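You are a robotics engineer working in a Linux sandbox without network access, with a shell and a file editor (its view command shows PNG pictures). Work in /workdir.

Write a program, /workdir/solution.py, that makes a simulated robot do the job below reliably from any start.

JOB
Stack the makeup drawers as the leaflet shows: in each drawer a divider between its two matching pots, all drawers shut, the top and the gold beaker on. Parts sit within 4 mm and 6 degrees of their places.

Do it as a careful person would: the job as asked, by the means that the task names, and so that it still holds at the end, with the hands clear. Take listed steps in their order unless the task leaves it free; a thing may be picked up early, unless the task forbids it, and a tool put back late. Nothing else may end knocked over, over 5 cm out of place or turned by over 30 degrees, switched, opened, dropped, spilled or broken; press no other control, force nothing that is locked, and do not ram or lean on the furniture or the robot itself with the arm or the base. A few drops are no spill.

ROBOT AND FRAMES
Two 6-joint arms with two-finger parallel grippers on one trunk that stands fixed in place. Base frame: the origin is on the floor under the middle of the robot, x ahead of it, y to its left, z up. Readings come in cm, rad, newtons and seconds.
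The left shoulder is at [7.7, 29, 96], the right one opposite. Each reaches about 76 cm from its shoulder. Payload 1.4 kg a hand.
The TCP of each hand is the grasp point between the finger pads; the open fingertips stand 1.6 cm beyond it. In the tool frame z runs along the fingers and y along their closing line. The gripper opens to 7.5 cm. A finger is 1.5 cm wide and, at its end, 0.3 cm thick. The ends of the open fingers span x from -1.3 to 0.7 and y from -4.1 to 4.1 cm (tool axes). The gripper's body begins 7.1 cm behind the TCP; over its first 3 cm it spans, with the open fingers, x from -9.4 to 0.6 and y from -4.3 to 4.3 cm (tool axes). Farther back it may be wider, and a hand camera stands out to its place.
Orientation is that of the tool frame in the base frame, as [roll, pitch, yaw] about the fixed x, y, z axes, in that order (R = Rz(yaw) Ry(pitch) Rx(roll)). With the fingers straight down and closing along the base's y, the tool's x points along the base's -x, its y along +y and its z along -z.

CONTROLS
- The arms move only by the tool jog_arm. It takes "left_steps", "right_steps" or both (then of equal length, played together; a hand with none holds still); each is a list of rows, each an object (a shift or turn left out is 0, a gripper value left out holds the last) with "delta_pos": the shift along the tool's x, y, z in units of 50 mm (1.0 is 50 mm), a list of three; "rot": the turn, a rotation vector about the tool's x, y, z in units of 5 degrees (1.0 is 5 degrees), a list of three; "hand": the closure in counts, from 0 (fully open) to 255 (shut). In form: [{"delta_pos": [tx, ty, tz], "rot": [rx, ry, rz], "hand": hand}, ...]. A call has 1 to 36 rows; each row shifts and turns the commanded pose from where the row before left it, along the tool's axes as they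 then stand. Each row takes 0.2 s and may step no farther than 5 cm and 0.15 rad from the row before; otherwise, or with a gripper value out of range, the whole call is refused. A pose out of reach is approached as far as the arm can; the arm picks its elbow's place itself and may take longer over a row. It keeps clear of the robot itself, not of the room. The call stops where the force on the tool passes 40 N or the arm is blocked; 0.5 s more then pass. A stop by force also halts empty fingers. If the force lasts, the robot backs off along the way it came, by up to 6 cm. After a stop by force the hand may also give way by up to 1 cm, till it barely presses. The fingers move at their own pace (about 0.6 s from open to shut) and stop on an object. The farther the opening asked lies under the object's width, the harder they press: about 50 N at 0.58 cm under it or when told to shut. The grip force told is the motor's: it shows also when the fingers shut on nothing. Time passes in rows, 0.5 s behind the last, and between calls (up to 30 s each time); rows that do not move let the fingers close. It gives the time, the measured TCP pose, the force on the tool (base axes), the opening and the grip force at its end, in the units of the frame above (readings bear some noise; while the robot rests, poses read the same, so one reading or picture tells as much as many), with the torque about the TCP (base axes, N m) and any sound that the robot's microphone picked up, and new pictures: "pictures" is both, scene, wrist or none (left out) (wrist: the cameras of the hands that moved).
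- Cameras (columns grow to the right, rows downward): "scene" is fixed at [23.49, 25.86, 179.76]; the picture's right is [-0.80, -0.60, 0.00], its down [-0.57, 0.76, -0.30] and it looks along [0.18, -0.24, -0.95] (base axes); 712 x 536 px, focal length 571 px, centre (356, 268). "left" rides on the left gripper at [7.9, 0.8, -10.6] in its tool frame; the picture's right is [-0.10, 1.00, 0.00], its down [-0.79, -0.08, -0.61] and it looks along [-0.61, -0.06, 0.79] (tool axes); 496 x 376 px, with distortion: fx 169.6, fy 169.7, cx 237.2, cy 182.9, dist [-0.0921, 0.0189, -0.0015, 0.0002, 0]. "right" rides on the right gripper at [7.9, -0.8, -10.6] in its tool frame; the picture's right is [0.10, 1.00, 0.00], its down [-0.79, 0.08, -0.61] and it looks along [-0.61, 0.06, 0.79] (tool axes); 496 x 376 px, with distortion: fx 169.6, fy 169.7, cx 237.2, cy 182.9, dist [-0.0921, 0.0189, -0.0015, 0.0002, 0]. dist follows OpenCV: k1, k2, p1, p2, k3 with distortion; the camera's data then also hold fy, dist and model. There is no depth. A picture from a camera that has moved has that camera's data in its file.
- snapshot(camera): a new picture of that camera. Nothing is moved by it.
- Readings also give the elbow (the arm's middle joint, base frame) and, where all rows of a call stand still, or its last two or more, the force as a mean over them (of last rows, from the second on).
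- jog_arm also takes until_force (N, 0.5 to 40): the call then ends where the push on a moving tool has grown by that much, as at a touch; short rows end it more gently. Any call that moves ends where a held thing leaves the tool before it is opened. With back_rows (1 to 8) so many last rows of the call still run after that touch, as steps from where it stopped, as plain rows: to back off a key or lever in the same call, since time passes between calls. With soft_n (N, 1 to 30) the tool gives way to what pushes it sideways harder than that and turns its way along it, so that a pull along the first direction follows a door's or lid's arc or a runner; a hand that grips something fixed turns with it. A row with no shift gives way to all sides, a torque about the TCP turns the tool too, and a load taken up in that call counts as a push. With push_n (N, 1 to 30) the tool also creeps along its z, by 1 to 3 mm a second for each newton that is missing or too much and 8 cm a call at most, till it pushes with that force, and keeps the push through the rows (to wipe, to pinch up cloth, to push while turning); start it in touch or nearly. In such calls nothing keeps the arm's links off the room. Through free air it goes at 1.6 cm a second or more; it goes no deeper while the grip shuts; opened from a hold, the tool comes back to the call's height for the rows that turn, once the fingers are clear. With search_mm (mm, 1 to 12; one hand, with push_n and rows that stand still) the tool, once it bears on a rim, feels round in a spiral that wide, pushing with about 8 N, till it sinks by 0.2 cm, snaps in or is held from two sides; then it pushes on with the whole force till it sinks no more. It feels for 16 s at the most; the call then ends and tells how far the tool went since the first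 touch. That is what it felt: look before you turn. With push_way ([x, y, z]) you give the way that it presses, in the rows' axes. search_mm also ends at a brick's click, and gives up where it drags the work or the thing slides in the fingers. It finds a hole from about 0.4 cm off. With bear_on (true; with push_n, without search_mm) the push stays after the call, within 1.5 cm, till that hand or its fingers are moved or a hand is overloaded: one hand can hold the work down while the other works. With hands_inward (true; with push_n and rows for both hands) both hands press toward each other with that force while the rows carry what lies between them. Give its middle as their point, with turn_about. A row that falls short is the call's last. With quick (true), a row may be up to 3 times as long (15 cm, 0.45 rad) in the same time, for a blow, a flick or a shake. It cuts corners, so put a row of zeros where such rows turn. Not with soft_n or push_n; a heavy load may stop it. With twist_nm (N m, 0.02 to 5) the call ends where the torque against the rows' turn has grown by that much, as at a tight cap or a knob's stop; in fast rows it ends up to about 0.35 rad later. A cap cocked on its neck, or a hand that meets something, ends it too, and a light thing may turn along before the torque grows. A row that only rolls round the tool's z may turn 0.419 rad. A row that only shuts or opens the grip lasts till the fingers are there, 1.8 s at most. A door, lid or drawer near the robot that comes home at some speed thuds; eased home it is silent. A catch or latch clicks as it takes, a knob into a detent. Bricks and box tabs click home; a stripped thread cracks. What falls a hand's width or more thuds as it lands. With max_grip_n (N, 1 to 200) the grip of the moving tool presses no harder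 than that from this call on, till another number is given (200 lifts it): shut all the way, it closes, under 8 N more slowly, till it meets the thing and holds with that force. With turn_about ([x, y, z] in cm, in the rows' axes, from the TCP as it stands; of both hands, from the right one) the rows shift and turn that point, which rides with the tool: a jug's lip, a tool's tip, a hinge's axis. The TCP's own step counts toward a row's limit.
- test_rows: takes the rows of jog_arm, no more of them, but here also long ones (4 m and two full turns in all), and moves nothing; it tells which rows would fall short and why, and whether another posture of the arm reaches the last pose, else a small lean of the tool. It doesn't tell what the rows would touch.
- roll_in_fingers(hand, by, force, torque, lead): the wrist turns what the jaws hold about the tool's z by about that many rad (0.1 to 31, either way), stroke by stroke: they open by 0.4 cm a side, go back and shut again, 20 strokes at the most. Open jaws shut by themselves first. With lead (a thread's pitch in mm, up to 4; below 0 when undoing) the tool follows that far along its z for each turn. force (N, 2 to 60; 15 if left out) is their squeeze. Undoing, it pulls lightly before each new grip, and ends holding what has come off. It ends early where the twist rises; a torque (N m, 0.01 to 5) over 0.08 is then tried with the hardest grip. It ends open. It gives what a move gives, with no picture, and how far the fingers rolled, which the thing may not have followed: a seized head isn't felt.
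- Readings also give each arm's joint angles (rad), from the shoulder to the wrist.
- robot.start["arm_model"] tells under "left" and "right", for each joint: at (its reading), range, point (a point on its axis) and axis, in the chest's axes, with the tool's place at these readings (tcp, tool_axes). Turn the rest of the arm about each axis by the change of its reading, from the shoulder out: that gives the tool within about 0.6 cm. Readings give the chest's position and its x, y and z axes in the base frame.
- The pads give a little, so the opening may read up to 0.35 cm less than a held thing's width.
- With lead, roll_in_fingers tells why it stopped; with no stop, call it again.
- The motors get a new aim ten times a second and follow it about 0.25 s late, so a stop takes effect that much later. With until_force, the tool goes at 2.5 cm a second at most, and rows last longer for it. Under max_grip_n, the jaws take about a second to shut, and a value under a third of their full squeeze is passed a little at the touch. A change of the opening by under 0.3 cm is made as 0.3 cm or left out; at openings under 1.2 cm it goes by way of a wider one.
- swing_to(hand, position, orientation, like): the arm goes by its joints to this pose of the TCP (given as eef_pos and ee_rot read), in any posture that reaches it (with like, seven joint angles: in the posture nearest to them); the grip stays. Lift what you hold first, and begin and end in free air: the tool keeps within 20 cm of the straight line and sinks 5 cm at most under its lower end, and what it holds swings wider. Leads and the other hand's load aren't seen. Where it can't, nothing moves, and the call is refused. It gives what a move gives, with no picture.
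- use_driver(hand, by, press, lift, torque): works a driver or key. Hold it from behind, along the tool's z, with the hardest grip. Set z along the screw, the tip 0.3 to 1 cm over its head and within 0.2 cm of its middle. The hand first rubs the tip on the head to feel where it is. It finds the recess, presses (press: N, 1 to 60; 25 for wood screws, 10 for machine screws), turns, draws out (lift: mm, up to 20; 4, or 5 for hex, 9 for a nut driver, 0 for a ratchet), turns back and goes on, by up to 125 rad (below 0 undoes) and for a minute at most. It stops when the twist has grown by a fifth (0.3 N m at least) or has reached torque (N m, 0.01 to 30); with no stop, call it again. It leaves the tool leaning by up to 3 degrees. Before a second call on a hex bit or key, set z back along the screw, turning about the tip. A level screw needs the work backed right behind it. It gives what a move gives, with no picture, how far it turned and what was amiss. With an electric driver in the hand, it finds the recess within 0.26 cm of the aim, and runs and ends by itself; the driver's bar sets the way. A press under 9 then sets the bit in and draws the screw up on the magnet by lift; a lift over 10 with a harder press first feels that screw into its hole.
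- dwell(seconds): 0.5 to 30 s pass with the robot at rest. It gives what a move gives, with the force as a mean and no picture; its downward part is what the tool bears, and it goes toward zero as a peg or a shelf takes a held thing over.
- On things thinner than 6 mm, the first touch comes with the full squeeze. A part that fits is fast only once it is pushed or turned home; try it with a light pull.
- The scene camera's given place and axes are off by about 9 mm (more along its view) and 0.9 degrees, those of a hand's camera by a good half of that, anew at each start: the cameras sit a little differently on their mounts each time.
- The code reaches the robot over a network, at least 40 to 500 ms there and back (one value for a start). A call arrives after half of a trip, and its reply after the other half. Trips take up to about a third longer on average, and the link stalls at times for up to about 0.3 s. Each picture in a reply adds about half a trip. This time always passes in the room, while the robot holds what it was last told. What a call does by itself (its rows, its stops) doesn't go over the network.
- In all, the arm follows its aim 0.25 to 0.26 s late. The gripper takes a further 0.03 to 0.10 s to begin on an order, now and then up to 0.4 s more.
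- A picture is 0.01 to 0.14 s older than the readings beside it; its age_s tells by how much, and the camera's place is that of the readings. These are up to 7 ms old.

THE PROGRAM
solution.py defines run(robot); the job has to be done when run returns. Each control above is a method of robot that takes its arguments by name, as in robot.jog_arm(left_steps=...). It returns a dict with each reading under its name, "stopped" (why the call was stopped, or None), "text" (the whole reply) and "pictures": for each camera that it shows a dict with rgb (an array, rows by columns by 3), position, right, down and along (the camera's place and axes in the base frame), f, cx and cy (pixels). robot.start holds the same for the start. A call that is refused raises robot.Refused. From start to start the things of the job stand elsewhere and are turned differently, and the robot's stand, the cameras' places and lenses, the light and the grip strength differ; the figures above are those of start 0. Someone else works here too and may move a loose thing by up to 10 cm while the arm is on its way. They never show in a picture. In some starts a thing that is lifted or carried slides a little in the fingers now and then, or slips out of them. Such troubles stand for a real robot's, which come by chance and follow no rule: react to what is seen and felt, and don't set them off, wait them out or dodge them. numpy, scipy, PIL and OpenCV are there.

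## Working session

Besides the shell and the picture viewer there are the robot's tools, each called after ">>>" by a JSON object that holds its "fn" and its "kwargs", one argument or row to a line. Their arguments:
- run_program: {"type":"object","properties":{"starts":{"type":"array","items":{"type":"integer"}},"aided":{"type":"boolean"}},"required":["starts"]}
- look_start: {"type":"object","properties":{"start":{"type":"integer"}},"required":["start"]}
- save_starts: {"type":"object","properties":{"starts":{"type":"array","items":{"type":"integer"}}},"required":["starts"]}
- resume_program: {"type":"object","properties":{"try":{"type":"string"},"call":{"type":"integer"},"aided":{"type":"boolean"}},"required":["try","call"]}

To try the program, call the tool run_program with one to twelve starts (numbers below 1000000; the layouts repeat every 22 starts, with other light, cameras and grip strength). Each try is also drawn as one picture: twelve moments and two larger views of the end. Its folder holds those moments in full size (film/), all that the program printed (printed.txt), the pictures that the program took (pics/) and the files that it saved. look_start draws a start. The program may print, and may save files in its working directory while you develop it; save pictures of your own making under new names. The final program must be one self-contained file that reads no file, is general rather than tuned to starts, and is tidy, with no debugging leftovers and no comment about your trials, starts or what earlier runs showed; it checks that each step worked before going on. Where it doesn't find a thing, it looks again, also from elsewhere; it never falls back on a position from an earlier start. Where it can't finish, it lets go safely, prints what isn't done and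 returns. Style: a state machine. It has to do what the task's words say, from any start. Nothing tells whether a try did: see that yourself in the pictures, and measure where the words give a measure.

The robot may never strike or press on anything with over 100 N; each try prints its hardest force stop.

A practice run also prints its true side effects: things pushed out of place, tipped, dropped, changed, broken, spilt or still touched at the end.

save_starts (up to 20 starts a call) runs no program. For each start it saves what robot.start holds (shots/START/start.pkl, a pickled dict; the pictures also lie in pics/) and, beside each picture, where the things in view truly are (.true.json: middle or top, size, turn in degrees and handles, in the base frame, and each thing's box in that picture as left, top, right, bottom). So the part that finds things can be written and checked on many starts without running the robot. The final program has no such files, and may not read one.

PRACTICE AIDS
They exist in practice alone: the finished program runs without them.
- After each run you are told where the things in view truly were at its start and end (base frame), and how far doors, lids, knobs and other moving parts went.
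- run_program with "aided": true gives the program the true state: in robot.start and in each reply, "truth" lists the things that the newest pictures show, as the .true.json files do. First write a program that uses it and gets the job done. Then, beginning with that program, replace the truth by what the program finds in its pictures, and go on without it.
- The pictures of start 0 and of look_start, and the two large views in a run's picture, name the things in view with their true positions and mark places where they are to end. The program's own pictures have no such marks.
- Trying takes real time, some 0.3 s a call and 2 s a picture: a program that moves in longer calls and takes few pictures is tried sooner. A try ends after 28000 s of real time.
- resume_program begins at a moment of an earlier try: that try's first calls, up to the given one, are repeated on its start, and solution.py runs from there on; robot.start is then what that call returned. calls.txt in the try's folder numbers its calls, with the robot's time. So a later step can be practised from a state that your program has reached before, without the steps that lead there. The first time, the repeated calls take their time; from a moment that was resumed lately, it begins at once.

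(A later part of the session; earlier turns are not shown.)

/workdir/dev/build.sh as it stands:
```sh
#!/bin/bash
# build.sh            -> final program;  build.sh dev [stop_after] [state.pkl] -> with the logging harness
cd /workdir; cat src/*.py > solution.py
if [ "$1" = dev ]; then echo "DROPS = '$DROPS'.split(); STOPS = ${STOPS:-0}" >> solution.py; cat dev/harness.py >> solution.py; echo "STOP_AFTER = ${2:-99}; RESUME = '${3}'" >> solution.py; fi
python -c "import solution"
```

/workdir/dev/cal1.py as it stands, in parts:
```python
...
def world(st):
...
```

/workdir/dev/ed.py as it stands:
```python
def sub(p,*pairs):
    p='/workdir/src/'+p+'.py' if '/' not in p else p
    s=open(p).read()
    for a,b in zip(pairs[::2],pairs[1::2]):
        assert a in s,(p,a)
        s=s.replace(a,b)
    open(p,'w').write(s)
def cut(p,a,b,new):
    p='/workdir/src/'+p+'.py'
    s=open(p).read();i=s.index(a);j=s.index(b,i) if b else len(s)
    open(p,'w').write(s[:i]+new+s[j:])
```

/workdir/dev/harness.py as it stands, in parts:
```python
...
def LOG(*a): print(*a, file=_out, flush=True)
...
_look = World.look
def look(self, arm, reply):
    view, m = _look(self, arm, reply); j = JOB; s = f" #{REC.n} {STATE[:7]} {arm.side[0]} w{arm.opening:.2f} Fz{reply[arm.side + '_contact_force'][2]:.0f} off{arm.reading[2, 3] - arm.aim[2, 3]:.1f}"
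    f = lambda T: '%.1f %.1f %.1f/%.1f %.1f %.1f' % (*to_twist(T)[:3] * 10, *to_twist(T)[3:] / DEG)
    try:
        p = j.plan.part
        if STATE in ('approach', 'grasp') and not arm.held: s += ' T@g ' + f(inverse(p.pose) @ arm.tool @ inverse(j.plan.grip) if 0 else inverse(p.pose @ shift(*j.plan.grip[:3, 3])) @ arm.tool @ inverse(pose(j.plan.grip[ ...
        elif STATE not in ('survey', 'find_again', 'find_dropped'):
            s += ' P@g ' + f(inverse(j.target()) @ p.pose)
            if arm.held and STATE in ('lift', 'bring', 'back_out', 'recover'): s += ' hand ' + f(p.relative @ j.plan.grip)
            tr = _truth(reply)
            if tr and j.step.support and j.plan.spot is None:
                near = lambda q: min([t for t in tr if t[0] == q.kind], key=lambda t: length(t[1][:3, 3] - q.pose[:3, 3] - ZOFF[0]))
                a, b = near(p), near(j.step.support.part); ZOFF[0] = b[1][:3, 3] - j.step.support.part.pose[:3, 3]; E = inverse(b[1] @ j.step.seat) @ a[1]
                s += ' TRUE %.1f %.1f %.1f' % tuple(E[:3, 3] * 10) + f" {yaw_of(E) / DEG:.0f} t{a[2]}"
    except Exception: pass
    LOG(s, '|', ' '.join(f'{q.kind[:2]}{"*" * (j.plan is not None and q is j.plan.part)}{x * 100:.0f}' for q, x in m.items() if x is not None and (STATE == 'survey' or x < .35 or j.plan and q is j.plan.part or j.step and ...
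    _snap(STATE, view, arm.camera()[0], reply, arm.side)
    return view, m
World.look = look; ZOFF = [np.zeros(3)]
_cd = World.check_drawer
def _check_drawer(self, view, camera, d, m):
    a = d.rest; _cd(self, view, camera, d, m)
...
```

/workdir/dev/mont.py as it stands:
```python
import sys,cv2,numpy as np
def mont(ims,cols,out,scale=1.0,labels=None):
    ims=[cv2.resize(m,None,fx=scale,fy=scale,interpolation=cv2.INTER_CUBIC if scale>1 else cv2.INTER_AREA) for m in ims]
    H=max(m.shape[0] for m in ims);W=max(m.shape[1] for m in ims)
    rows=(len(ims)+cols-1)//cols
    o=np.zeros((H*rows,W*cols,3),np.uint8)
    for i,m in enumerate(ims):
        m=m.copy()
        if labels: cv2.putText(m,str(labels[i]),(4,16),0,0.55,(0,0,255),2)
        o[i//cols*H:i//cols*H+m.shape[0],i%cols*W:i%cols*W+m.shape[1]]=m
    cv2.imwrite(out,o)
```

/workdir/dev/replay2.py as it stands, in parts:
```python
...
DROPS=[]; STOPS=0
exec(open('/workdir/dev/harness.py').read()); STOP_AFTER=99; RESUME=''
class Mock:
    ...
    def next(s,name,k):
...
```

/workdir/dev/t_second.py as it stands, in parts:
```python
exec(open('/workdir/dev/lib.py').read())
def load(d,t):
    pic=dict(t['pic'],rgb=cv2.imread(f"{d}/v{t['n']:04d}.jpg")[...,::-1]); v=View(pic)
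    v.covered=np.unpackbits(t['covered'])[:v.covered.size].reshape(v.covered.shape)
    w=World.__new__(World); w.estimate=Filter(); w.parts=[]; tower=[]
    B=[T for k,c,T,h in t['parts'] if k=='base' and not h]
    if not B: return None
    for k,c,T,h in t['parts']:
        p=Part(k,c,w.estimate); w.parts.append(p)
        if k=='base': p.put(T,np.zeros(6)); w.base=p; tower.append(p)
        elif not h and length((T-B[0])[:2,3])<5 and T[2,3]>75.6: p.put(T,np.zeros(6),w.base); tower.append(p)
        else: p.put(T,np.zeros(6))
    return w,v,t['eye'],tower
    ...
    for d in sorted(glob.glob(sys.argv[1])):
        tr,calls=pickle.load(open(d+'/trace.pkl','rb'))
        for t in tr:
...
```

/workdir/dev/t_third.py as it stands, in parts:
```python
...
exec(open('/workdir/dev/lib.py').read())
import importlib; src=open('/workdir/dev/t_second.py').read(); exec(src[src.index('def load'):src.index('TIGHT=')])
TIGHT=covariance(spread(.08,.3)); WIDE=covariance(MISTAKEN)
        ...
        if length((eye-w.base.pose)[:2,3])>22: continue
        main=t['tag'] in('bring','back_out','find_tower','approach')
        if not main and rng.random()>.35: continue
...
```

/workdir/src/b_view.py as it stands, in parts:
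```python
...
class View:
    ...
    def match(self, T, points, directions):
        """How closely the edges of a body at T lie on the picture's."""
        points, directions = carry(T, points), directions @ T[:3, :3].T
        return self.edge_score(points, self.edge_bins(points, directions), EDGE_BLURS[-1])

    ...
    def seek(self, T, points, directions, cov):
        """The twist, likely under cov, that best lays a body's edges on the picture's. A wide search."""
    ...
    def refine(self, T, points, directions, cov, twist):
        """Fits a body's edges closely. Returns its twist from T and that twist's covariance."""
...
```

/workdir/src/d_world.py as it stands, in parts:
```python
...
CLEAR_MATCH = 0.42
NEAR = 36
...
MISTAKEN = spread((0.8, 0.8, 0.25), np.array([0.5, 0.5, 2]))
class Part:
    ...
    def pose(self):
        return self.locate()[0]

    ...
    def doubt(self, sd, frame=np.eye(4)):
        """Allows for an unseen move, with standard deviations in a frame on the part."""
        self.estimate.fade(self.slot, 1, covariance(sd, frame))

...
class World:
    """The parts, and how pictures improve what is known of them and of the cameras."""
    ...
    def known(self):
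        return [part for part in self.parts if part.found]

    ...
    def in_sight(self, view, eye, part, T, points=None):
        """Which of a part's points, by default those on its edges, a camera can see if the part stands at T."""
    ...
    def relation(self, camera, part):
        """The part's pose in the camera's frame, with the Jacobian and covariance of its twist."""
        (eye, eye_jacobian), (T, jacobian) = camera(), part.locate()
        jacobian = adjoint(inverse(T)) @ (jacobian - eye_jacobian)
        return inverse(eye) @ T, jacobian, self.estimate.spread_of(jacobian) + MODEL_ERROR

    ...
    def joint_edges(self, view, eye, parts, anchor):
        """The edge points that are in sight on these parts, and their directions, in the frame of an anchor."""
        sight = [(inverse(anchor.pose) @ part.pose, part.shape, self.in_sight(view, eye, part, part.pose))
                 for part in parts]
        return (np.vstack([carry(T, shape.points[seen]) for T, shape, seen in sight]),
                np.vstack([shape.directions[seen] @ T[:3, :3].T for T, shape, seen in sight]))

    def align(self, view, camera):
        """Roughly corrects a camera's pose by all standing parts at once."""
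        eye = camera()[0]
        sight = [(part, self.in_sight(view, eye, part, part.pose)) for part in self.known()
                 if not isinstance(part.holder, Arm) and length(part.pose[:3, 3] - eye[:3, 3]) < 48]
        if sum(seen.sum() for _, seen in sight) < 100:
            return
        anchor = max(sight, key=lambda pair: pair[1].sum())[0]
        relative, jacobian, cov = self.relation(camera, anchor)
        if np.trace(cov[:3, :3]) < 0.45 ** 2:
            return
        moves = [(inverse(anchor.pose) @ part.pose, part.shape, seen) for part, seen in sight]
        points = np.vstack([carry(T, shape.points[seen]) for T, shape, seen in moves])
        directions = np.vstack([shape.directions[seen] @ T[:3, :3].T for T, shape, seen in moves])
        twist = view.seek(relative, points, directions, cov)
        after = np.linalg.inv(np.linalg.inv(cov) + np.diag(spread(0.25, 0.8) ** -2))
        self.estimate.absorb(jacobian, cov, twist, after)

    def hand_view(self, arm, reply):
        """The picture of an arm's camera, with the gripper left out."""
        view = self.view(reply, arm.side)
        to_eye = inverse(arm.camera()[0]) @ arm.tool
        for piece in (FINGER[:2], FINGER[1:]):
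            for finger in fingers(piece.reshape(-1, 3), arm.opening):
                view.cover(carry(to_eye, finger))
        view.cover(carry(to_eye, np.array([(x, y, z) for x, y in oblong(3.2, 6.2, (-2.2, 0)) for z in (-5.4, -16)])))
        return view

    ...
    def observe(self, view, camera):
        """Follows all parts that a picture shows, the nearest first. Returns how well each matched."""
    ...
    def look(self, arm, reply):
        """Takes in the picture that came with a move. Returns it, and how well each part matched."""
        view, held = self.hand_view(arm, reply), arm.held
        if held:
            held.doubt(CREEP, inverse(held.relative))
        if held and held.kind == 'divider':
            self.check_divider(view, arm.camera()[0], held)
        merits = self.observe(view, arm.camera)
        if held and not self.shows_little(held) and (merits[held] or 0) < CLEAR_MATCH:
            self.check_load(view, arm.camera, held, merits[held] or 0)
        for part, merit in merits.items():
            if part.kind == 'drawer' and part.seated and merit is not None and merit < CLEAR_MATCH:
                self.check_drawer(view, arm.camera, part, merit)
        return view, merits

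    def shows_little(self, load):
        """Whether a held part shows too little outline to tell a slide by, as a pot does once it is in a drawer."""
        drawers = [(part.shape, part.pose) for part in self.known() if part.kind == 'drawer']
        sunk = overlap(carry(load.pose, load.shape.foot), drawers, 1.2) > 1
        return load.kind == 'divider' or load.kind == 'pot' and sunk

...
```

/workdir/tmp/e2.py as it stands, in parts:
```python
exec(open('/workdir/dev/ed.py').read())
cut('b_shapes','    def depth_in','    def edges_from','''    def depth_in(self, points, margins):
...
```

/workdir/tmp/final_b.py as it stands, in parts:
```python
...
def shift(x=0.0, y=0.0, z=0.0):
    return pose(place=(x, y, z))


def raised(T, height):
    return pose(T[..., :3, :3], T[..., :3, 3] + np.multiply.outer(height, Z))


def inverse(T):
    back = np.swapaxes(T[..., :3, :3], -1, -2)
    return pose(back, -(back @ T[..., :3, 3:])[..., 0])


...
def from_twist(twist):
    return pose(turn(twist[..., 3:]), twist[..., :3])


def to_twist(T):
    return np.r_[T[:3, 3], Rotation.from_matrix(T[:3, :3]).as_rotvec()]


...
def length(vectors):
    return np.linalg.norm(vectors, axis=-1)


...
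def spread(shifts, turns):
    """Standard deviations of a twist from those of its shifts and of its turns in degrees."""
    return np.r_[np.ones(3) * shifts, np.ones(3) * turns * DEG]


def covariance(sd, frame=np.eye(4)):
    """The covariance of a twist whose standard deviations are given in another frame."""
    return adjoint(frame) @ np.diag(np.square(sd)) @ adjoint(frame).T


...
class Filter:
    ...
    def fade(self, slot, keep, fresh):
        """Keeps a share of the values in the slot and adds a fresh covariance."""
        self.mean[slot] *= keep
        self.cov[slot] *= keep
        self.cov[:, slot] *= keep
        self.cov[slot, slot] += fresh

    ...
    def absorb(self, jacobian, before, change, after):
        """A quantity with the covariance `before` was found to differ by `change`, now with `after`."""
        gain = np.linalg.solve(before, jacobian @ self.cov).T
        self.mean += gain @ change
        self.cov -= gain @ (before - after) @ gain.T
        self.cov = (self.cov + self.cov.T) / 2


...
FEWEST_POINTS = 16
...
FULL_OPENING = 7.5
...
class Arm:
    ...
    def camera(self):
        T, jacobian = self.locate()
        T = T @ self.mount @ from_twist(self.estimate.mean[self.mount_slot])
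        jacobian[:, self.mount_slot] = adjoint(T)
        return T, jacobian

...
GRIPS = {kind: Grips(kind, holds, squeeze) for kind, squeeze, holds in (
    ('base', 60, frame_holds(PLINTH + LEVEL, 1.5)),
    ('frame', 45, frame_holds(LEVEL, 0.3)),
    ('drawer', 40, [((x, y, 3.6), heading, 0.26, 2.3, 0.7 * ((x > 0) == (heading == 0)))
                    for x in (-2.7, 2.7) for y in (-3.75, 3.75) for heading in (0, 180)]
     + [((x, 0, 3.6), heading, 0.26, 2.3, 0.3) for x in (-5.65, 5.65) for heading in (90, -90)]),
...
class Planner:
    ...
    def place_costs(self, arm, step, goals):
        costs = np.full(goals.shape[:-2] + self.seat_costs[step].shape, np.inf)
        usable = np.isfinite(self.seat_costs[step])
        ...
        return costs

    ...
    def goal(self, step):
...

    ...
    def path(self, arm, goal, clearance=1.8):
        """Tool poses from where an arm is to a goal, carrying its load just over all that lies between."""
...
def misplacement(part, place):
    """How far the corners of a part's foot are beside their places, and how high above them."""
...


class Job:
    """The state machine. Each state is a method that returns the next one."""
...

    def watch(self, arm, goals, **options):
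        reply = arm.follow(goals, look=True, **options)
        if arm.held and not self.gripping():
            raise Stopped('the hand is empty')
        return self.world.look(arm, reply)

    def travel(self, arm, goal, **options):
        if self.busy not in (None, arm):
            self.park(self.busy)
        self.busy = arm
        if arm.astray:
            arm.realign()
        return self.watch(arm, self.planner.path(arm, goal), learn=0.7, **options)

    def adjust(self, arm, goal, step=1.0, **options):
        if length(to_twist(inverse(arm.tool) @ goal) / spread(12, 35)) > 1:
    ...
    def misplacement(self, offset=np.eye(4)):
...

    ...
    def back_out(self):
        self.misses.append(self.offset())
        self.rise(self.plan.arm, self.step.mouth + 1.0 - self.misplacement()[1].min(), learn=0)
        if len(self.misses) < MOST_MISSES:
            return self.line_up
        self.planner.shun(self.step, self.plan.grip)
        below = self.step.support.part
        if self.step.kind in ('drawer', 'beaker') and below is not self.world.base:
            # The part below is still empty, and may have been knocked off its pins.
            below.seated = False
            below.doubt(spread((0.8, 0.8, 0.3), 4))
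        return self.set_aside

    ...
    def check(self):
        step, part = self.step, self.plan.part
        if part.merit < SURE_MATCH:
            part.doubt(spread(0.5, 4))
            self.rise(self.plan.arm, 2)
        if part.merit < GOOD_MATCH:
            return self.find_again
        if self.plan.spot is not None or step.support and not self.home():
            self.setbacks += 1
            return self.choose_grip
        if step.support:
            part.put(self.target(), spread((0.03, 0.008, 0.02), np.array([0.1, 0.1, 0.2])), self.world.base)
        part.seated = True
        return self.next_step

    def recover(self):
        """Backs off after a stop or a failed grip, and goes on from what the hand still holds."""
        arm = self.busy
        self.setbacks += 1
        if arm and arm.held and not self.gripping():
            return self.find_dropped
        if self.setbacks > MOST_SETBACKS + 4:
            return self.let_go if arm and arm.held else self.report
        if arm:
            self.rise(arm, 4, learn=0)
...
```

```bash
cd /workdir && cat > /tmp/e.py <<'E'
exec(open('/workdir/dev/ed.py').read())
cut('d_world','    def align(self, view, camera):','    def hand_view(', '''    def align(self, view, camera):
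        """Roughly corrects a camera's pose by all standing parts at once."""
        eye = camera()[0]
        counts = {part: self.in_sight(view, eye, part, part.pose).sum() for part in self.known()
                  if not isinstance(part.holder, Arm) and length(part.pose[:3, 3] - eye[:3, 3]) < 48}
        if sum(counts.values()) < 100:
            return
        anchor = max(counts, key=counts.get)
        relative, jacobian, cov = self.relation(camera, anchor)
        if np.trace(cov[:3, :3]) < 0.45 ** 2:
            return
        twist = view.seek(relative, *self.joint_edges(view, eye, counts, anchor), cov)
        after = np.linalg.inv(np.linalg.inv(cov) + np.diag(spread(0.25, 0.8) ** -2))
        self.estimate.absorb(jacobian, cov, twist, after)

''')
sub('d_world',
'''    def look(self, arm, reply):
        """Takes in the picture that came with a move. Returns it, and how well each part matched."""
''','''    def look(self, arm, reply, afresh):
        """Takes in the picture that came with a move. Returns it, and how well each part matched.

        On request the tower is also searched for afresh, a little around where it is thought to be.
        """
''',
'''        merits = self.observe(view, arm.camera)
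        if held and not self.shows_little''','''        merits = self.observe(view, arm.camera)
        if afresh and self.base.seated and self.base in merits and self.check_tower(view, arm):
            merits = self.observe(view, arm.camera)
        if held and not self.shows_little''',
'''    def shows_little(self, load):
''','''    def check_tower(self, view, arm):
        """Notes the tower as standing elsewhere before an arm, and tells so, if it matches clearly better there."""
        eye, base, rest, wide = arm.camera()[0], self.base, self.base.rest, covariance(MISTAKEN)
        tower, relative = [part for part in self.known() if part.seated], inverse(eye) @ base.pose
        here = self.joint_edges(view, eye, tower, base)
        if len(here[0]) < 2 * FEWEST_POINTS:
            return False
        twist = view.seek(relative, *here, wide)
        base.rest = rest @ from_twist(twist)
        there = self.joint_edges(view, eye, tower, base)
        base.rest = rest
        if len(there[0]) < max(2 * FEWEST_POINTS, 0.7 * len(here[0])):
            return False
        twist = view.refine(relative, *there, wide, twist)[0]
        merit = view.match(relative @ from_twist(twist), *there)
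        if length(twist[:3]) < 0.3 or merit < max(view.match(relative, *here) + 0.1, CLEAR_MATCH):
            return False
        # The error may be the tower's or the arm's, and a part that lies loose on the tower may not share it.
        base.doubt(MISTAKEN * (1, 1, 0, 0, 0, 1))
        self.estimate.fade(arm.foot_slot, 1, covariance(MISTAKEN * (1, 1, 1, 0, 0, 0)))
        for part in self.known():
            if part.holder is base and not part.seated:
                part.doubt(MISTAKEN)
        _, jacobian, cov = self.relation(arm.camera, base)
        self.estimate.absorb(jacobian, cov, *view.refine(relative, *there, cov, twist))
        return True

    def shows_little(self, load):
''')
sub('f_job',
'''    def watch(self, arm, goals, **options):''','''    def watch(self, arm, goals, afresh=False, **options):''',
'''        return self.world.look(arm, reply)''','''        return self.world.look(arm, reply, afresh)''',
'''self.planner.path(arm, goal), learn=0.7, **options)

    def adjust''','''self.planner.path(arm, goal), afresh=True, learn=0.7, **options)

    def adjust''',
'''self.misplacement()[1].min(), learn=0)''','''self.misplacement()[1].min(), afresh=True, learn=0)''',
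'''        part.seated = True
        return self.next_step
''','''        part.seated = True
        return self.next_step if step.support else self.show_base

    def show_base(self):
        """Lets the other hand's camera see the base before a load hides it, so that both arms agree on its place."""
        arm, step = next(arm for arm in self.world.arms if arm is not self.plan.arm), self.steps[1]
        costs = self.planner.place_costs(arm, step, self.planner.goal(step))
        if np.isfinite(costs).any():
            tool = self.planner.goal(step) @ GRIPS[step.kind].poses[costs.argmin()]
            self.travel(arm, raised(tool, step.hover), opening=FULL_OPENING)
        return self.next_step
''')
sub('/workdir/dev/harness.py','''def look(self, arm, reply):
    view, m = _look(self, arm, reply);''','''def look(self, arm, reply, *afresh):
    view, m = _look(self, arm, reply, *afresh);''',
'''_cd = World.check_drawer
''','''if hasattr(World, 'check_tower'):
    _ct = World.check_tower
    def _check_tower(self, view, arm):
        a = inverse(arm.camera()[0]) @ self.base.pose; r = _ct(self, view, arm)
        if r: LOG('TOWER_MOVED', REC.n, STATE, to_twist(inverse(a) @ inverse(arm.camera()[0]) @ self.base.pose)[:3] * 10)
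        return r
    World.check_tower = _check_tower
_cd = World.check_drawer
''')
E
python /tmp/e.py && awk 'length>120' src/*.py
cat > /tmp/hook2.py <<'E'
Job.show_base=lambda self:self.next_step
E
HOOK=/tmp/hook2.py python dev/replay2.py 041_start4412 /workdir/src 34; cut -c1-170 tmp/rp/log.txt | tail -9; cat dev/dg.sh dev/digest.py
```

```text
 #26 approac l w1.90 Fz-0 off-0.2 T@g -7.7 0.5 51.6/-0.2 1.3 0.1 | dr*61 fr12
 #27 approac l w1.90 Fz0 off0.3 T@g -1.5 0.3 35.1/0.3 0.1 0.3 | dr*60
 #28 grasp l w1.90 Fz0 off0.3 T@g 0.6 -0.6 0.1/0.1 0.1 -0.1 | dr*50
 #30 lift l w0.25 Fz-2 off-0.8 P@g -363.1 95.0 11.5/-1.3 -0.3 0.2 hand 0.3 -0.1 -0.9/-0.2 -0.0 -0.3 TRUE -363.2 96.9 12.5 0 t1 | dr*49
 #31 bring l w0.25 Fz-0 off-0.5 P@g 3.9 2.1 91.9/0.1 0.1 -1.1 hand 0.1 0.1 -0.7/0.0 -0.1 -0.1 TRUE -9.4 2.5 93.5 1 t1 | dr*46 ba46
 #32 line_up l w0.25 Fz-2 off-0.6 P@g 1.9 -3.8 52.1/-0.3 -4.9 0.1 TRUE -12.8 -2.4 53.5 2 t4 | dr*46 di-1
 #33 enter l w0.25 Fz3 off1.4 P@g 1.7 -2.9 44.4/1.3 2.5 0.0 TRUE -10.7 -1.4 46.5 2 t3 | dr*31 di20
 #34 back_ou l w0.25 Fz-2 off-1.3 P@g 0.5 -4.3 50.1/0.9 2.8 0.1 hand -0.1 0.2 -1.7/-0.2 3.7 -0.1 TRUE -11.8 -3.4 50.5 2 t4 | dr*47 di13
end cpu 22 site (array([45., -8.]), -90)
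#!/bin/bash
# digest without the steps that went plainly
python /workdir/dev/digest.py "$@" | sed -E 's/ ?[a-z]{3}[0-9]+[LR]:a{2,3}g{1,2}u{1,2}b(l{1,5}es{0,5}p{0,2}r|mmr)( |$)/ /g; s/ +/ /g' | awk '/^0/{printf "\n%s",$0;next}{printf "%s",$0}' | sed -E 's/ +/ /g' | cut -c1-${W:-600}; echo
# one line per step of each log
import sys,glob,re
for f in sorted(sum([glob.glob(f'/workdir/runs/{a}/log.txt') for a in sys.argv[1:]],[])):
    out=[];last=None;L=open(f).read().split('\n')
    for l in L:
        w=l.split()
        if not w: continue
        if w[0]=='APPROACH':
            k=w[2][:3]+w[4]+w[6][0].upper()+('(spot)' if 'spot None' not in l else '');out.append(('\n   ' if w[2] in('frame','top') and last!=w[2] else ' ')+k+':');last=w[2]
        elif w[0][0]=='#':
            s=w[1];out.append(dict(survey='v',approac='a',grasp='g',lift='u',bring='b',stand_o='m',line_up='l',enter='e',seat='s',back_ou='X',release='r',slide_s='p',check='c').get(s,'?'))
            m=re.search(r'TRUE (\S+) (\S+) (\S+) (\S+) t(\d+)',l)
            if s=='release' and m and (max(abs(float(m[1])),abs(float(m[2])))>3.1 or abs(float(m[3]))>2.5 or int(m[5])>1): out.append(f'<{m[1]},{m[2]},{m[3]},t{m[5]}>')
        elif w[0] in('STOPPED','SOUND','RAISED'): out.append(f'[{l.strip()[:110]}]')
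        elif w[0].isupper(): out.append(f' {w[0]} ')
        elif w[0]=='end': out.append(' '+l[4:].replace('array',''))
        elif 'Error' in w[0]: out.append(l)
    print(f.split('/')[-2],''.join(out))
```

```bash
cd /workdir && cat > /tmp/d.py <<'E'
exec(open('/workdir/dev/lib.py').read())
src=open('/workdir/dev/t_second.py').read(); exec(src[src.index('def load'):src.index('TIGHT=')])
d='/workdir/runs/041_start4412'; tr,calls=pickle.load(open(d+'/trace.pkl','rb')); WIDE=covariance(MISTAKEN)
for t in tr:
    if t['n'] not in (31,34,38,41,46,53,64,65,66,79,88,96,104,123): continue
    w,v,eye,tower=load(d,t); b=w.base; tower=[b]; rest=b.rest; rel=inverse(eye)@b.pose; H=w.joint_edges(v,eye,tower,b); s=f"{t['n']} {t['tag'][:6]} n{len(H[0])} m{v.match(rel,*H):.2f} |"
    tw=v.seek(rel,*H,WIDE); b.rest=rest@from_twist(tw); T=w.joint_edges(v,eye,tower,b); b.rest=rest
    tw=v.refine(rel,*T,WIDE,tw)[0]; s+=f" wide {tw[:3]} n{len(T[0])} m{v.match(rel@from_twist(tw),*T):.2f} |"
    for x in (-1.25,1.25):
        b.rest=rest@shift(x); T=w.joint_edges(v,eye,tower,b); b.rest=rest; c=covariance(MISTAKEN*(.4,.7,1,1,1,1))
        if len(T[0])<16: continue
        r=rel@shift(x); tw=v.refine(r,*T,c,v.seek(r,*T,c))[0]; s+=f" {tw[:3]+x*X} n{len(T[0])} m{v.match(r@from_twist(tw),*T):.2f}"
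    print(s)
E
python /tmp/d.py
```

```text
31 bring n70 m0.46 | wide [ 0.12 -0.1  -0.1 ] n70 m0.51 | [-1.25 -0.04 -0.1 ] n59 m0.49 [ 1.32 -0.14 -0.12] n88 m0.57
34 back_o n78 m0.16 | wide [ 0.95 -0.24  0.12] n69 m0.36 | [-1.42 -0.15 -0.12] n68 m0.35 [ 1.38 -0.28 -0.14] n72 m0.60
38 back_o n78 m0.25 | wide [ 1.27 -0.1  -0.16] n90 m0.54 | [-1.38  0.02 -0.14] n64 m0.23 [ 1.27 -0.09 -0.16] n84 m0.55
41 back_o n91 m0.26 | wide [ 1.25 -0.08 -0.13] n97 m0.58 | [-1.25  0.01 -0.11] n77 m0.30 [ 1.26 -0.08 -0.13] n93 m0.58
46 back_o n110 m0.32 | wide [ 1.25 -0.03 -0.08] n115 m0.58 | [-1.25  0.05 -0.08] n99 m0.35 [ 1.26 -0.03 -0.08] n105 m0.58
53 back_o n94 m0.28 | wide [ 1.27  0.01 -0.05] n102 m0.59 | [-1.25  0.07 -0.07] n89 m0.29 [ 1.28  0.02 -0.04] n89 m0.57
64 bring n259 m0.17 | wide [ 1.44 -0.39 -0.16] n239 m0.53 | [ 0.19 -0.36 -0.14] n285 m0.32 [ 1.43 -0.39 -0.15] n236 m0.53
65 find_t n277 m0.15 | wide [ 1.55 -0.38 -0.1 ] n251 m0.55 | [-1.13 -0.3  -0.07] n303 m0.29 [ 1.54 -0.38 -0.1 ] n254 m0.54
66 find_t n368 m0.42 | wide [ 1.32 -0.01 -0.11] n387 m0.55 | [-0.56  0.    0.04] n336 m0.45 [ 1.32 -0.01 -0.11] n386 m0.55
79 approa n204 m0.51 | wide [-1.3  -0.03  0.02] n280 m0.57 | [-1.3  -0.03  0.02] n279 m0.57 [ 0.06 -0.03  0.06] n158 m0.52
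88 approa n305 m0.35 | wide [-1.4  -0.01 -0.01] n299 m0.52 | [-1.4  -0.01 -0.01] n299 m0.51 [ 0.02 -0.01  0.04] n312 m0.35
96 approa n310 m0.35 | wide [-1.05  0.01 -0.06] n303 m0.51 | [-1.05  0.01 -0.06] n303 m0.51 [-1.04  0.01 -0.05] n317 m0.49
104 approa n305 m0.35 | wide [-1.07  0.02 -0.07] n300 m0.51 | [-1.08  0.01 -0.07] n297 m0.51 [-0.81  0.01  0.  ] n310 m0.43
123 bring n252 m0.33 | wide [-1.1  -0.03  0.04] n237 m0.55 | [-1.1  -0.03  0.04] n226 m0.55 [-0.02 -0.02  0.04] n274 m0.33
```

```bash
cd /workdir && cat > dev/t_fourth.py <<'E'
# offline: three-start second opinion on travel/back_out looks. t_fourth.py GLOB OUT
exec(open('/workdir/dev/lib.py').read())
src=open('/workdir/dev/t_second.py').read(); exec(src[src.index('def load'):src.index('TIGHT=')])
TIGHT=covariance(spread(.08,.3)); C=covariance(spread((.4,.7,.25),np.array([.5,.5,2])))
def second(w,v,eye,tower):
    b=w.base; rest=b.rest; rel=inverse(eye)@b.pose; H=w.joint_edges(v,eye,tower,b)
    if len(H[0])<32: return None
    o=dict(raw=v.match(rel,*H),n0=len(H[0]),A=[],B=[])
    for x in (0,-1.2,1.2):
        b.rest=rest@shift(x); T=w.joint_edges(v,eye,tower,b); r=rel@shift(x)
        if len(T[0])>=20:
            s=v.seek(r,*T,C); tw=v.refine(r,*T,C,s)[0]; o['A'].append((v.match(r@from_twist(tw),*T),len(T[0]),tw+x*np.eye(6)[0]))
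            b.rest=rest@shift(x)@from_twist(s); T=w.joint_edges(v,eye,tower,b)
            if len(T[0])>=20: tw=v.refine(r,*T,C,s)[0]; o['B'].append((v.match(r@from_twist(tw),*T),len(T[0]),tw+x*np.eye(6)[0]))
        b.rest=rest
    return o
rng=np.random.default_rng(0); out=[]; t0=time.time()
for d in sorted(sum([glob.glob('/workdir/runs/'+g) for g in sys.argv[1].split(',')],[])):
    tr,calls=pickle.load(open(d+'/trace.pkl','rb')); placed=False; last=None
    for t in tr:
        placed|=t['tag']=='release'; main=t['tag'] in('bring','back_out','find_tower') or t['tag']=='approach'!=last; last=t['tag']
        L=placed and main and load(d,t)
        if not L: continue
        w,v,eye,tower=L
        if length((eye-w.base.pose)[:3,3])>NEAR: continue
        held=[k for k,c,T,h in t['parts'] if h]; row=dict(d=d.split('/')[-1],n=t['n'],tag=t['tag'],kind=held and held[0],top=max(p.pose[2,3] for p in tower)-w.base.pose[2,3])
        row['true']=second(w,v,eye,tower)
        if held and (held[0]=='drawer' or rng.random()<.25) and length((([T for k,c,T,h in t['parts'] if h][0])-w.base.pose)[:2,3])<5:
            rest=w.base.rest; a=rng.choice([0,np.pi,rng.uniform(0,6.28)]); w.base.rest=rest@shift(*rng.uniform(.7,1.4)*np.r_[np.cos(a),np.sin(a)])
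            for _ in range(2):
                P,D=w.joint_edges(v,eye,tower,w.base)
                if len(P)>20: w.base.rest=w.base.rest@from_twist(v.refine(inverse(eye)@w.base.pose,P,D,TIGHT*2,np.zeros(6))[0])
            r=row['off']=second(w,v,eye,tower)
            if r: r['E']=inverse(rest)@w.base.pose
        out.append(row)
    pickle.dump(out,open(sys.argv[2],'wb'))
print(len(out),round(time.time()-t0))
E
cat > dev/t_fourth2.py <<'E'
exec(open('/workdir/dev/lib.py').read())
out=[r for f in sys.argv[1:] for r in pickle.load(open(f,'rb'))]
err=lambda r,E:length((E@shift(z=r['top']))[:2,3])
T=[r for r in out if r['true']]; O=[r for r in out if r.get('off') and err(r,r['off']['E'])>.3]; print(len(T),len(O),sum(r['kind']=='drawer' for r in O))
def acc(s,V,g,share):
    c=[x for x in s[V] if x[1]>=max(32,share*s['n0'])]
    if not c: return None
    m,n,tw=max(c,key=lambda x:x[0])
    return (m,n,tw) if length(tw[:3])>.3 and m>max(s['raw']+g,.42) else None
for V in 'AB':
  for g in (.05,.08,.1):
    for share in (0,.7):
        e=[(err(r,r['off']['E']@from_twist(a[2])) if (a:=acc(r['off'],V,g,share)) else np.nan,r['kind']=='drawer') for r in O]; e=np.array(e,float); dr=e[:,1]>0
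        print(V,g,share,'accepts',sum(acc(r['true'],V,g,share) is not None for r in T),'recovered %.3f (drawer %.3f) wrong %.3f'%((e[:,0]<.3).mean(),(e[dr,0]<.3).mean(),(e[:,0]>=.3).mean()))
for V in 'AB':
  for r in T:
    a=acc(r['true'],V,.05,.7)
    if a: print(V,r['d'],r['n'],r['tag'],r['kind'],'%.2f %.2f'%(r['true']['raw'],a[0]),r['true']['n0'],a[1],a[2][:3])
E
export OMP_NUM_THREADS=1 OPENBLAS_NUM_THREADS=1
(timeout 570 python dev/t_fourth.py '03[08]_start*' tmp/t4a.pkl &
timeout 570 python dev/t_fourth.py '032_start*,024_start*' tmp/t4b.pkl & wait); python dev/t_fourth2.py tmp/t4a.pkl tmp/t4b.pkl
```

```text
575 336
723 423
1151 285 124
A 0.05 0 accepts 31 recovered 0.804 (drawer 0.581) wrong 0.119
A 0.05 0.7 accepts 29 recovered 0.786 (drawer 0.540) wrong 0.095
A 0.08 0 accepts 12 recovered 0.772 (drawer 0.508) wrong 0.116
A 0.08 0.7 accepts 11 recovered 0.751 (drawer 0.460) wrong 0.091
A 0.1 0 accepts 10 recovered 0.744 (drawer 0.452) wrong 0.112
A 0.1 0.7 accepts 9 recovered 0.723 (drawer 0.403) wrong 0.088
B 0.05 0 accepts 26 recovered 0.835 (drawer 0.645) wrong 0.074
B 0.05 0.7 accepts 23 recovered 0.811 (drawer 0.589) wrong 0.018
B 0.08 0 accepts 11 recovered 0.804 (drawer 0.573) wrong 0.070
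B 0.08 0.7 accepts 9 recovered 0.779 (drawer 0.516) wrong 0.011
B 0.1 0 accepts 10 recovered 0.786 (drawer 0.540) wrong 0.070
B 0.1 0.7 accepts 8 recovered 0.761 (drawer 0.484) wrong 0.011
A 030_start198 114 approach [] 0.47 0.53 80 74 [-0.32  0.06 -0.33]
A 030_start198 176 bring drawer 0.51 0.61 59 42 [-1.18  0.    0.39]
A 030_start199 123 bring drawer 0.47 0.53 54 50 [-1.2  -0.01  0.01]
A 030_start200 197 approach [] 0.45 0.51 59 55 [-0.18  0.13 -0.26]
A 030_start202 33 bring drawer 0.01 0.61 129 92 [-1.35 -0.38 -0.04]
A 030_start206 147 approach [] 0.53 0.58 73 64 [-0.29  0.06 -0.34]
A 038_start222 75 approach [] 0.56 0.63 44 35 [-0.48  0.12 -0.37]
A 024_start172 200 approach [] 0.38 0.46 90 69 [-0.57  0.31 -0.38]
A 024_start173 209 approach [] 0.41 0.46 101 90 [-0.67  0.36 -0.39]
A 024_start176 204 approach [] 0.41 0.47 117 103 [-0.6   0.27 -0.44]
A 024_start177 103 bring drawer 0.47 0.57 46 33 [-1.2  -0.   -0.04]
A 024_start180 87 bring frame 0.57 0.62 229 229 [-0.65 -0.02 -0.08]
A 024_start180 96 back_out frame 0.51 0.57 230 199 [-0.73 -0.   -0.07]
A 024_start180 106 back_out frame 0.52 0.63 103 103 [-0.59  0.01  0.03]
A 024_start180 130 back_out frame 0.47 0.53 115 107 [-0.72 -0.04 -0.03]
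A 024_start180 143 bring frame 0.38 0.58 134 134 [-0.6  -0.12  0.24]
A 024_start180 148 approach [] 0.47 0.54 690 695 [-0.43 -0.03  0.21]
A 024_start181 128 approach [] 0.49 0.54 77 68 [-0.44  0.14 -0.4 ]
A 024_start181 206 approach [] 0.55 0.61 56 46 [-0.32  0.15 -0.37]
A 024_start181 233 approach [] 0.45 0.50 88 66 [-0.56  0.42 -0.4 ]
A 024_start182 185 bring drawer 0.53 0.59 44 40 [ 1.17 -0.    0.06]
A 032_start209 177 bring drawer 0.46 0.52 561 611 [-1.31  0.92 -0.05]
A 032_start210 110 approach [] 0.50 0.55 55 50 [-0.27  0.15 -0.34]
A 032_start213 44 bring drawer 0.13 0.59 44 45 [-1.2  -1.71 -0.15]
A 032_start213 45 find_tower drawer 0.16 0.59 45 45 [-0.   -1.73 -0.12]
A 032_start213 46 find_tower drawer 0.37 0.59 214 214 [ 0.07 -0.64 -0.12]
A 032_start213 56 approach [] 0.09 0.52 50 50 [-0.26  1.09  0.05]
A 032_start216 180 approach [] 0.48 0.54 59 43 [-1.25 -0.02 -0.01]
A 032_start219 104 approach [] 0.45 0.56 56 41 [ 0.23  0.2  -0.29]
B 030_start197 102 bring drawer 0.50 0.56 36 47 [ 1.23 -0.05 -0.06]
B 030_start198 114 approach [] 0.47 0.52 80 81 [-0.32  0.06 -0.33]
B 030_start199 219 approach [] 0.47 0.53 58 59 [-0.56  0.3  -0.42]
B 030_start202 33 bring drawer 0.01 0.57 129 133 [ 0.17 -0.36 -0.04]
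B 030_start204 46 bring drawer 0.42 0.48 73 86 [2.33 0.02 0.13]
B 030_start205 201 approach [] 0.44 0.50 70 66 [ 0.49 -0.25  0.33]
B 038_start222 66 bring drawer 0.48 0.61 103 101 [-1.1  -0.01 -0.05]
B 038_start222 75 approach [] 0.56 0.63 44 45 [-0.49  0.12 -0.39]
B 024_start172 200 approach [] 0.38 0.45 90 92 [-0.58  0.32 -0.39]
B 024_start177 103 bring drawer 0.47 0.55 46 34 [-1.2  -0.   -0.04]
B 024_start180 87 bring frame 0.57 0.63 229 231 [-0.65 -0.02 -0.08]
B 024_start180 96 back_out frame 0.51 0.57 230 199 [-0.71 -0.   -0.05]
B 024_start180 106 back_out frame 0.52 0.63 103 94 [-0.75  0.01 -0.12]
B 024_start180 130 back_out frame 0.47 0.54 115 106 [-0.7  -0.04 -0.01]
B 024_start180 143 bring frame 0.38 0.60 134 125 [-0.59 -0.13  0.24]
B 024_start180 148 approach [] 0.47 0.54 690 683 [-0.43 -0.03  0.21]
B 024_start182 185 bring drawer 0.53 0.59 44 41 [1.17 0.   0.06]
B 032_start209 177 bring drawer 0.46 0.52 561 405 [-1.32  0.86 -0.03]
B 032_start213 44 bring drawer 0.13 0.61 44 49 [-1.2  -1.71 -0.17]
B 032_start213 45 find_tower drawer 0.16 0.60 45 48 [-1.2  -1.72 -0.17]
B 032_start213 46 find_tower drawer 0.37 0.58 214 225 [ 0.06 -0.64 -0.12]
B 032_start213 56 approach [] 0.09 0.59 50 57 [-0.13  0.75 -0.01]
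B 032_start216 180 approach [] 0.48 0.54 59 44 [-1.25 -0.02 -0.  ]
```

```bash
cd /workdir && grep -E "^ #(86|87|88|89|9[0-9]|10[0-7]|14[2-9]|15[0-9]) |^[A-Z]" runs/024_start180/log.txt | sed -n '/#86 /,/#159 /p' | cut -c1-160 | head -42; sed -i 's/return (m,n,tw) if length(tw\[:3\])>.3 and/return (m,n,tw) if s["raw"]<.42 and length(tw[:3])>.3 and/; s/for g in (.05,.08,.1)/for g in (.1,.13)/; s/a=acc(r\[.true.\],V,.05,.7)/a=acc(r["true"],V,.1,.7)/' dev/t_fourth2.py; python dev/t_fourth2.py tmp/t4a.pkl tmp/t4b.pkl
```

```text
 #86 lift l w1.16 Fz-2 off-0.5 P@g -198.0 -11.5 -26.0/0.9 -0.2 155.5 hand -0.7 0.1 -0.7/-0.2 0.1 -0.0 TRUE -198.9 -11.9 -26.0 156 t1 | fr*59 ba52
 #87 bring l w1.16 Fz-1 off-0.8 P@g -5.1 1.1 25.2/-1.8 -0.4 0.4 hand 0.6 0.2 -0.4/-0.3 -0.4 -0.1 TRUE 1.2 0.7 18.0 -0 t1 | fr*33 ba58 ra30 di6 di8
 #88 line_up l w1.16 Fz-1 off-0.1 P@g -1.8 -0.3 17.4/-1.3 0.1 -0.1 TRUE 4.8 -1.3 9.0 -0 t0 | fr*37 ba59 di5 di14
 #89 line_up l w1.16 Fz-1 off-0.3 P@g 0.1 0.4 16.9/-0.2 -0.1 -0.1 TRUE 7.0 -0.8 8.0 -0 t1 | fr*37 ba53 di6 di19
 #90 line_up l w1.16 Fz1 off0.5 P@g 0.1 0.3 17.6/0.8 0.0 0.1 TRUE 6.8 -1.8 8.0 -0 t2 | fr*33 ba56 di6 di13
 #91 line_up l w1.16 Fz1 off0.9 P@g 0.5 0.2 17.6/0.7 -0.2 0.0 TRUE 6.8 -1.8 8.0 -0 t2 | fr*34 ba54 di6 di13
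 #92 line_up l w1.16 Fz2 off1.3 P@g 0.5 0.4 17.4/0.1 -0.5 0.1 TRUE 7.0 -0.8 8.0 -0 t2 | fr*38 ba52 di11 di24
 #93 line_up l w1.16 Fz3 off1.4 P@g 0.8 0.4 17.6/0.3 -0.5 0.1 TRUE 7.0 -0.8 8.0 -0 t2 | fr*38 ba53 di6 di19
 #94 line_up l w1.16 Fz3 off1.9 P@g 1.1 0.5 17.8/0.2 -0.4 -0.1 TRUE 7.0 -0.8 8.0 -0 t2 | fr*34 ba48 di10 di14
 #95 enter l w1.16 Fz9 off3.7 P@g 1.3 1.0 18.0/-0.1 -0.2 0.0 TRUE 8.0 -1.1 8.0 -0 t2 | fr*39 ba53 di5 di11
 #96 back_ou l w1.16 Fz-0 off0.8 P@g 1.2 1.0 18.9/-0.2 -0.0 -0.1 hand 2.4 0.9 -3.1/-0.4 -2.8 -0.2 TRUE 8.2 -0.1 8.0 -0 t2 | fr*38 ba51 di6 di24
 #97 line_up l w1.16 Fz3 off0.5 P@g 1.6 0.7 19.0/0.0 -0.3 -0.2 TRUE 7.0 -0.8 8.0 -0 t2 | fr*38 ba47 di15
 #98 line_up l w1.16 Fz5 off1.6 P@g 1.3 0.5 18.1/0.2 -0.1 0.2 TRUE 7.0 -0.8 8.0 -0 t2 | fr*36 ba55 di10 di22
 #99 line_up l w1.16 Fz1 off0.7 P@g 1.3 0.4 18.5/0.3 -0.2 0.2 TRUE 7.0 -0.8 8.0 -0 t2 | fr*40 ba57 di10
 #100 line_up l w1.16 Fz6 off2.4 P@g 1.0 1.0 17.3/0.2 -0.2 -0.2 TRUE 7.3 0.1 8.0 -0 t2 | fr*37 ba47 di9 di24
 #101 line_up l w1.16 Fz6 off2.7 P@g 0.9 0.8 17.6/0.3 -0.1 -0.0 TRUE 7.3 0.1 8.0 -0 t2 | fr*36 ba55 di6 di13
 #102 line_up l w1.16 Fz7 off3.0 P@g 0.8 1.0 17.4/0.3 0.0 -0.0 TRUE 8.0 -1.1 8.0 -0 t2 | fr*32 ba48 di6 di23
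 #103 line_up l w1.16 Fz7 off2.4 P@g 0.9 1.1 17.4/0.3 -0.2 -0.1 TRUE 8.0 -1.1 8.0 -0 t2 | fr*35 ba48 di6 di28
 #104 line_up l w1.16 Fz9 off3.4 P@g 1.0 1.2 17.0/0.6 -0.3 -0.1 TRUE 8.0 -1.1 8.0 -0 t2 | fr*34 ba53 di6 di25
 #105 enter l w1.16 Fz13 off4.9 P@g 1.7 3.4 14.6/-0.5 -0.5 0.0 TRUE 7.5 1.1 6.0 -0 t1 | fr*35 ba51 di7 di23
 #106 back_ou l w1.16 Fz1 off1.2 P@g 1.7 3.2 16.6/-0.9 -0.2 -0.1 hand 2.3 0.8 -1.5/0.7 -6.2 0.0 TRUE 8.5 0.8 7.0 -0 t1 | fr*37 ba53 di11
 #107 line_up l w1.16 Fz4 off1.6 P@g 1.6 2.2 16.3/-0.3 -0.5 -0.2 TRUE 8.5 0.8 7.0 -0 t1 | fr*38 ba54 di6 di31
 #142 back_ou l w1.16 Fz-3 off-0.1 P@g -20.4 4.5 12.4/0.1 3.7 0.8 hand -0.6 0.5 6.9/0.9 -11.4 -0.0 TRUE -11.6 3.1 12.0 1 t6 | fr*43 ba5
SET_ASIDE 
 #143 bring l w1.16 Fz-2 off-0.4 P@g 10.8 14.9 15.3/3.5 -1.2 0.2 hand -0.6 0.4 7.0/0.9 -11.4 0.1 | fr*50 ba41
 #144 stand_o l w1.16 Fz0 off0.2 P@g 2.1 8.5 5.8/2.3 -0.4 0.4 | fr*50 ba32
 #145 stand_o l w1.16 Fz4 off1.2 P@g 0.1 9.3 3.4/2.2 0.7 -0.2 | fr*49 ba36
 #147 release l w2.26 Fz-2 off-0.0 P@g 0.6 6.5 0.7/0.1 0.2 -0.0 | fr*66 ba26 di9
APPROACH wood frame at 6 cm left at [37.35 17.56 74.87] lean 0 yaw 90 grip [-6.5   1.07  3.69] tilt 12 cost 3.2 spot None
 #148 approac l w2.75 Fz0 off0.1 T@g 0.2 -2.9 57.2/-0.6 0.4 -0.2 | fr*65 ba37 di17
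 #149 approac l w2.75 Fz0 off0.6 T@g 1.4 0.8 31.5/0.4 -0.3 0.3 | fr*64 ba42 po12
 #150 grasp l w2.75 Fz1 off0.5 T@g 0.4 1.2 -2.7/0.6 -0.3 -0.1 | fr*64 ba39
 #151 grasp l w2.75 Fz-1 off-0.2 T@g -0.7 -0.4 -1.6/0.1 -0.0 0.0 | fr*65 ba40
 #153 lift l w1.16 Fz-3 off-0.2 P@g -197.2 17.6 -21.9/-0.9 -0.3 163.6 hand 0.8 -0.1 -1.3/0.3 0.1 0.2 TRUE -192.8 18.5 -24.0 164 t1 | fr*61 ba38 dr31 po11
 #154 bring l w1.16 Fz-1 off-0.5 P@g -0.5 -2.3 23.0/-0.6 1.4 -0.3 hand 0.9 -0.0 -1.7/0.4 0.2 0.2 TRUE 1.7 -1.5 21.0 -0 t2 | fr*61 ba65
 #155 line_up l w1.16 Fz-1 off-0.4 P@g -1.6 1.3 16.3/-0.4 0.1 0.5 TRUE -1.4 2.4 15.0 1 t0 | fr*59 ba62
 #156 line_up l w1.16 Fz-1 off-0.1 P@g -0.5 1.8 16.6/0.0 0.2 0.3 TRUE -0.4 2.2 15.0 1 t0 | fr*57 ba60
 #157 line_up l w1.16 Fz-1 off-0.3 P@g 0.5 -0.2 15.6/0.2 0.1 -0.1 TRUE 1.0 -0.3 14.0 -0 t0 | fr*62 ba68
 #158 line_up l w1.16 Fz0 off0.1 P@g 0.5 -0.4 7.4/-0.3 0.4 -0.0 TRUE 1.0 -0.3 6.0 -0 t0 | fr*62 ba69
 #159 line_up l w1.16 Fz-2 off-0.5 P@g -0.0 -0.1 9.8/-0.1 0.4 -0.1 TRUE 0.0 0.0 8.0 -0 t0 | fr*62 ba67
1151 285 124
A 0.1 0 accepts 7 recovered 0.726 (drawer 0.411) wrong 0.105
A 0.1 0.7 accepts 6 recovered 0.702 (drawer 0.355) wrong 0.084
A 0.13 0 accepts 7 recovered 0.702 (drawer 0.379) wrong 0.102
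A 0.13 0.7 accepts 6 recovered 0.677 (drawer 0.323) wrong 0.077
B 0.1 0 accepts 7 recovered 0.765 (drawer 0.492) wrong 0.063
B 0.1 0.7 accepts 6 recovered 0.737 (drawer 0.427) wrong 0.007
B 0.13 0 accepts 7 recovered 0.747 (drawer 0.468) wrong 0.060
B 0.13 0.7 accepts 6 recovered 0.719 (drawer 0.403) wrong 0.007
A 030_start202 33 bring drawer 0.01 0.61 129 92 [-1.35 -0.38 -0.04]
A 024_start180 143 bring frame 0.38 0.58 134 134 [-0.6  -0.12  0.24]
A 032_start213 44 bring drawer 0.13 0.59 44 45 [-1.2  -1.71 -0.15]
A 032_start213 45 find_tower drawer 0.16 0.59 45 45 [-0.   -1.73 -0.12]
A 032_start213 46 find_tower drawer 0.37 0.59 214 214 [ 0.07 -0.64 -0.12]
A 032_start213 56 approach [] 0.09 0.52 50 50 [-0.26  1.09  0.05]
B 030_start202 33 bring drawer 0.01 0.57 129 133 [ 0.17 -0.36 -0.04]
B 024_start180 143 bring frame 0.38 0.60 134 125 [-0.59 -0.13  0.24]
B 032_start213 44 bring drawer 0.13 0.61 44 49 [-1.2  -1.71 -0.17]
B 032_start213 45 find_tower drawer 0.16 0.60 45 48 [-1.2  -1.72 -0.17]
B 032_start213 46 find_tower drawer 0.37 0.58 214 225 [ 0.06 -0.64 -0.12]
B 032_start213 56 approach [] 0.09 0.59 50 57 [-0.13  0.75 -0.01]
```

```bash
cd /workdir; dev/build.sh dev 3 && echo built
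```

```text
built
```

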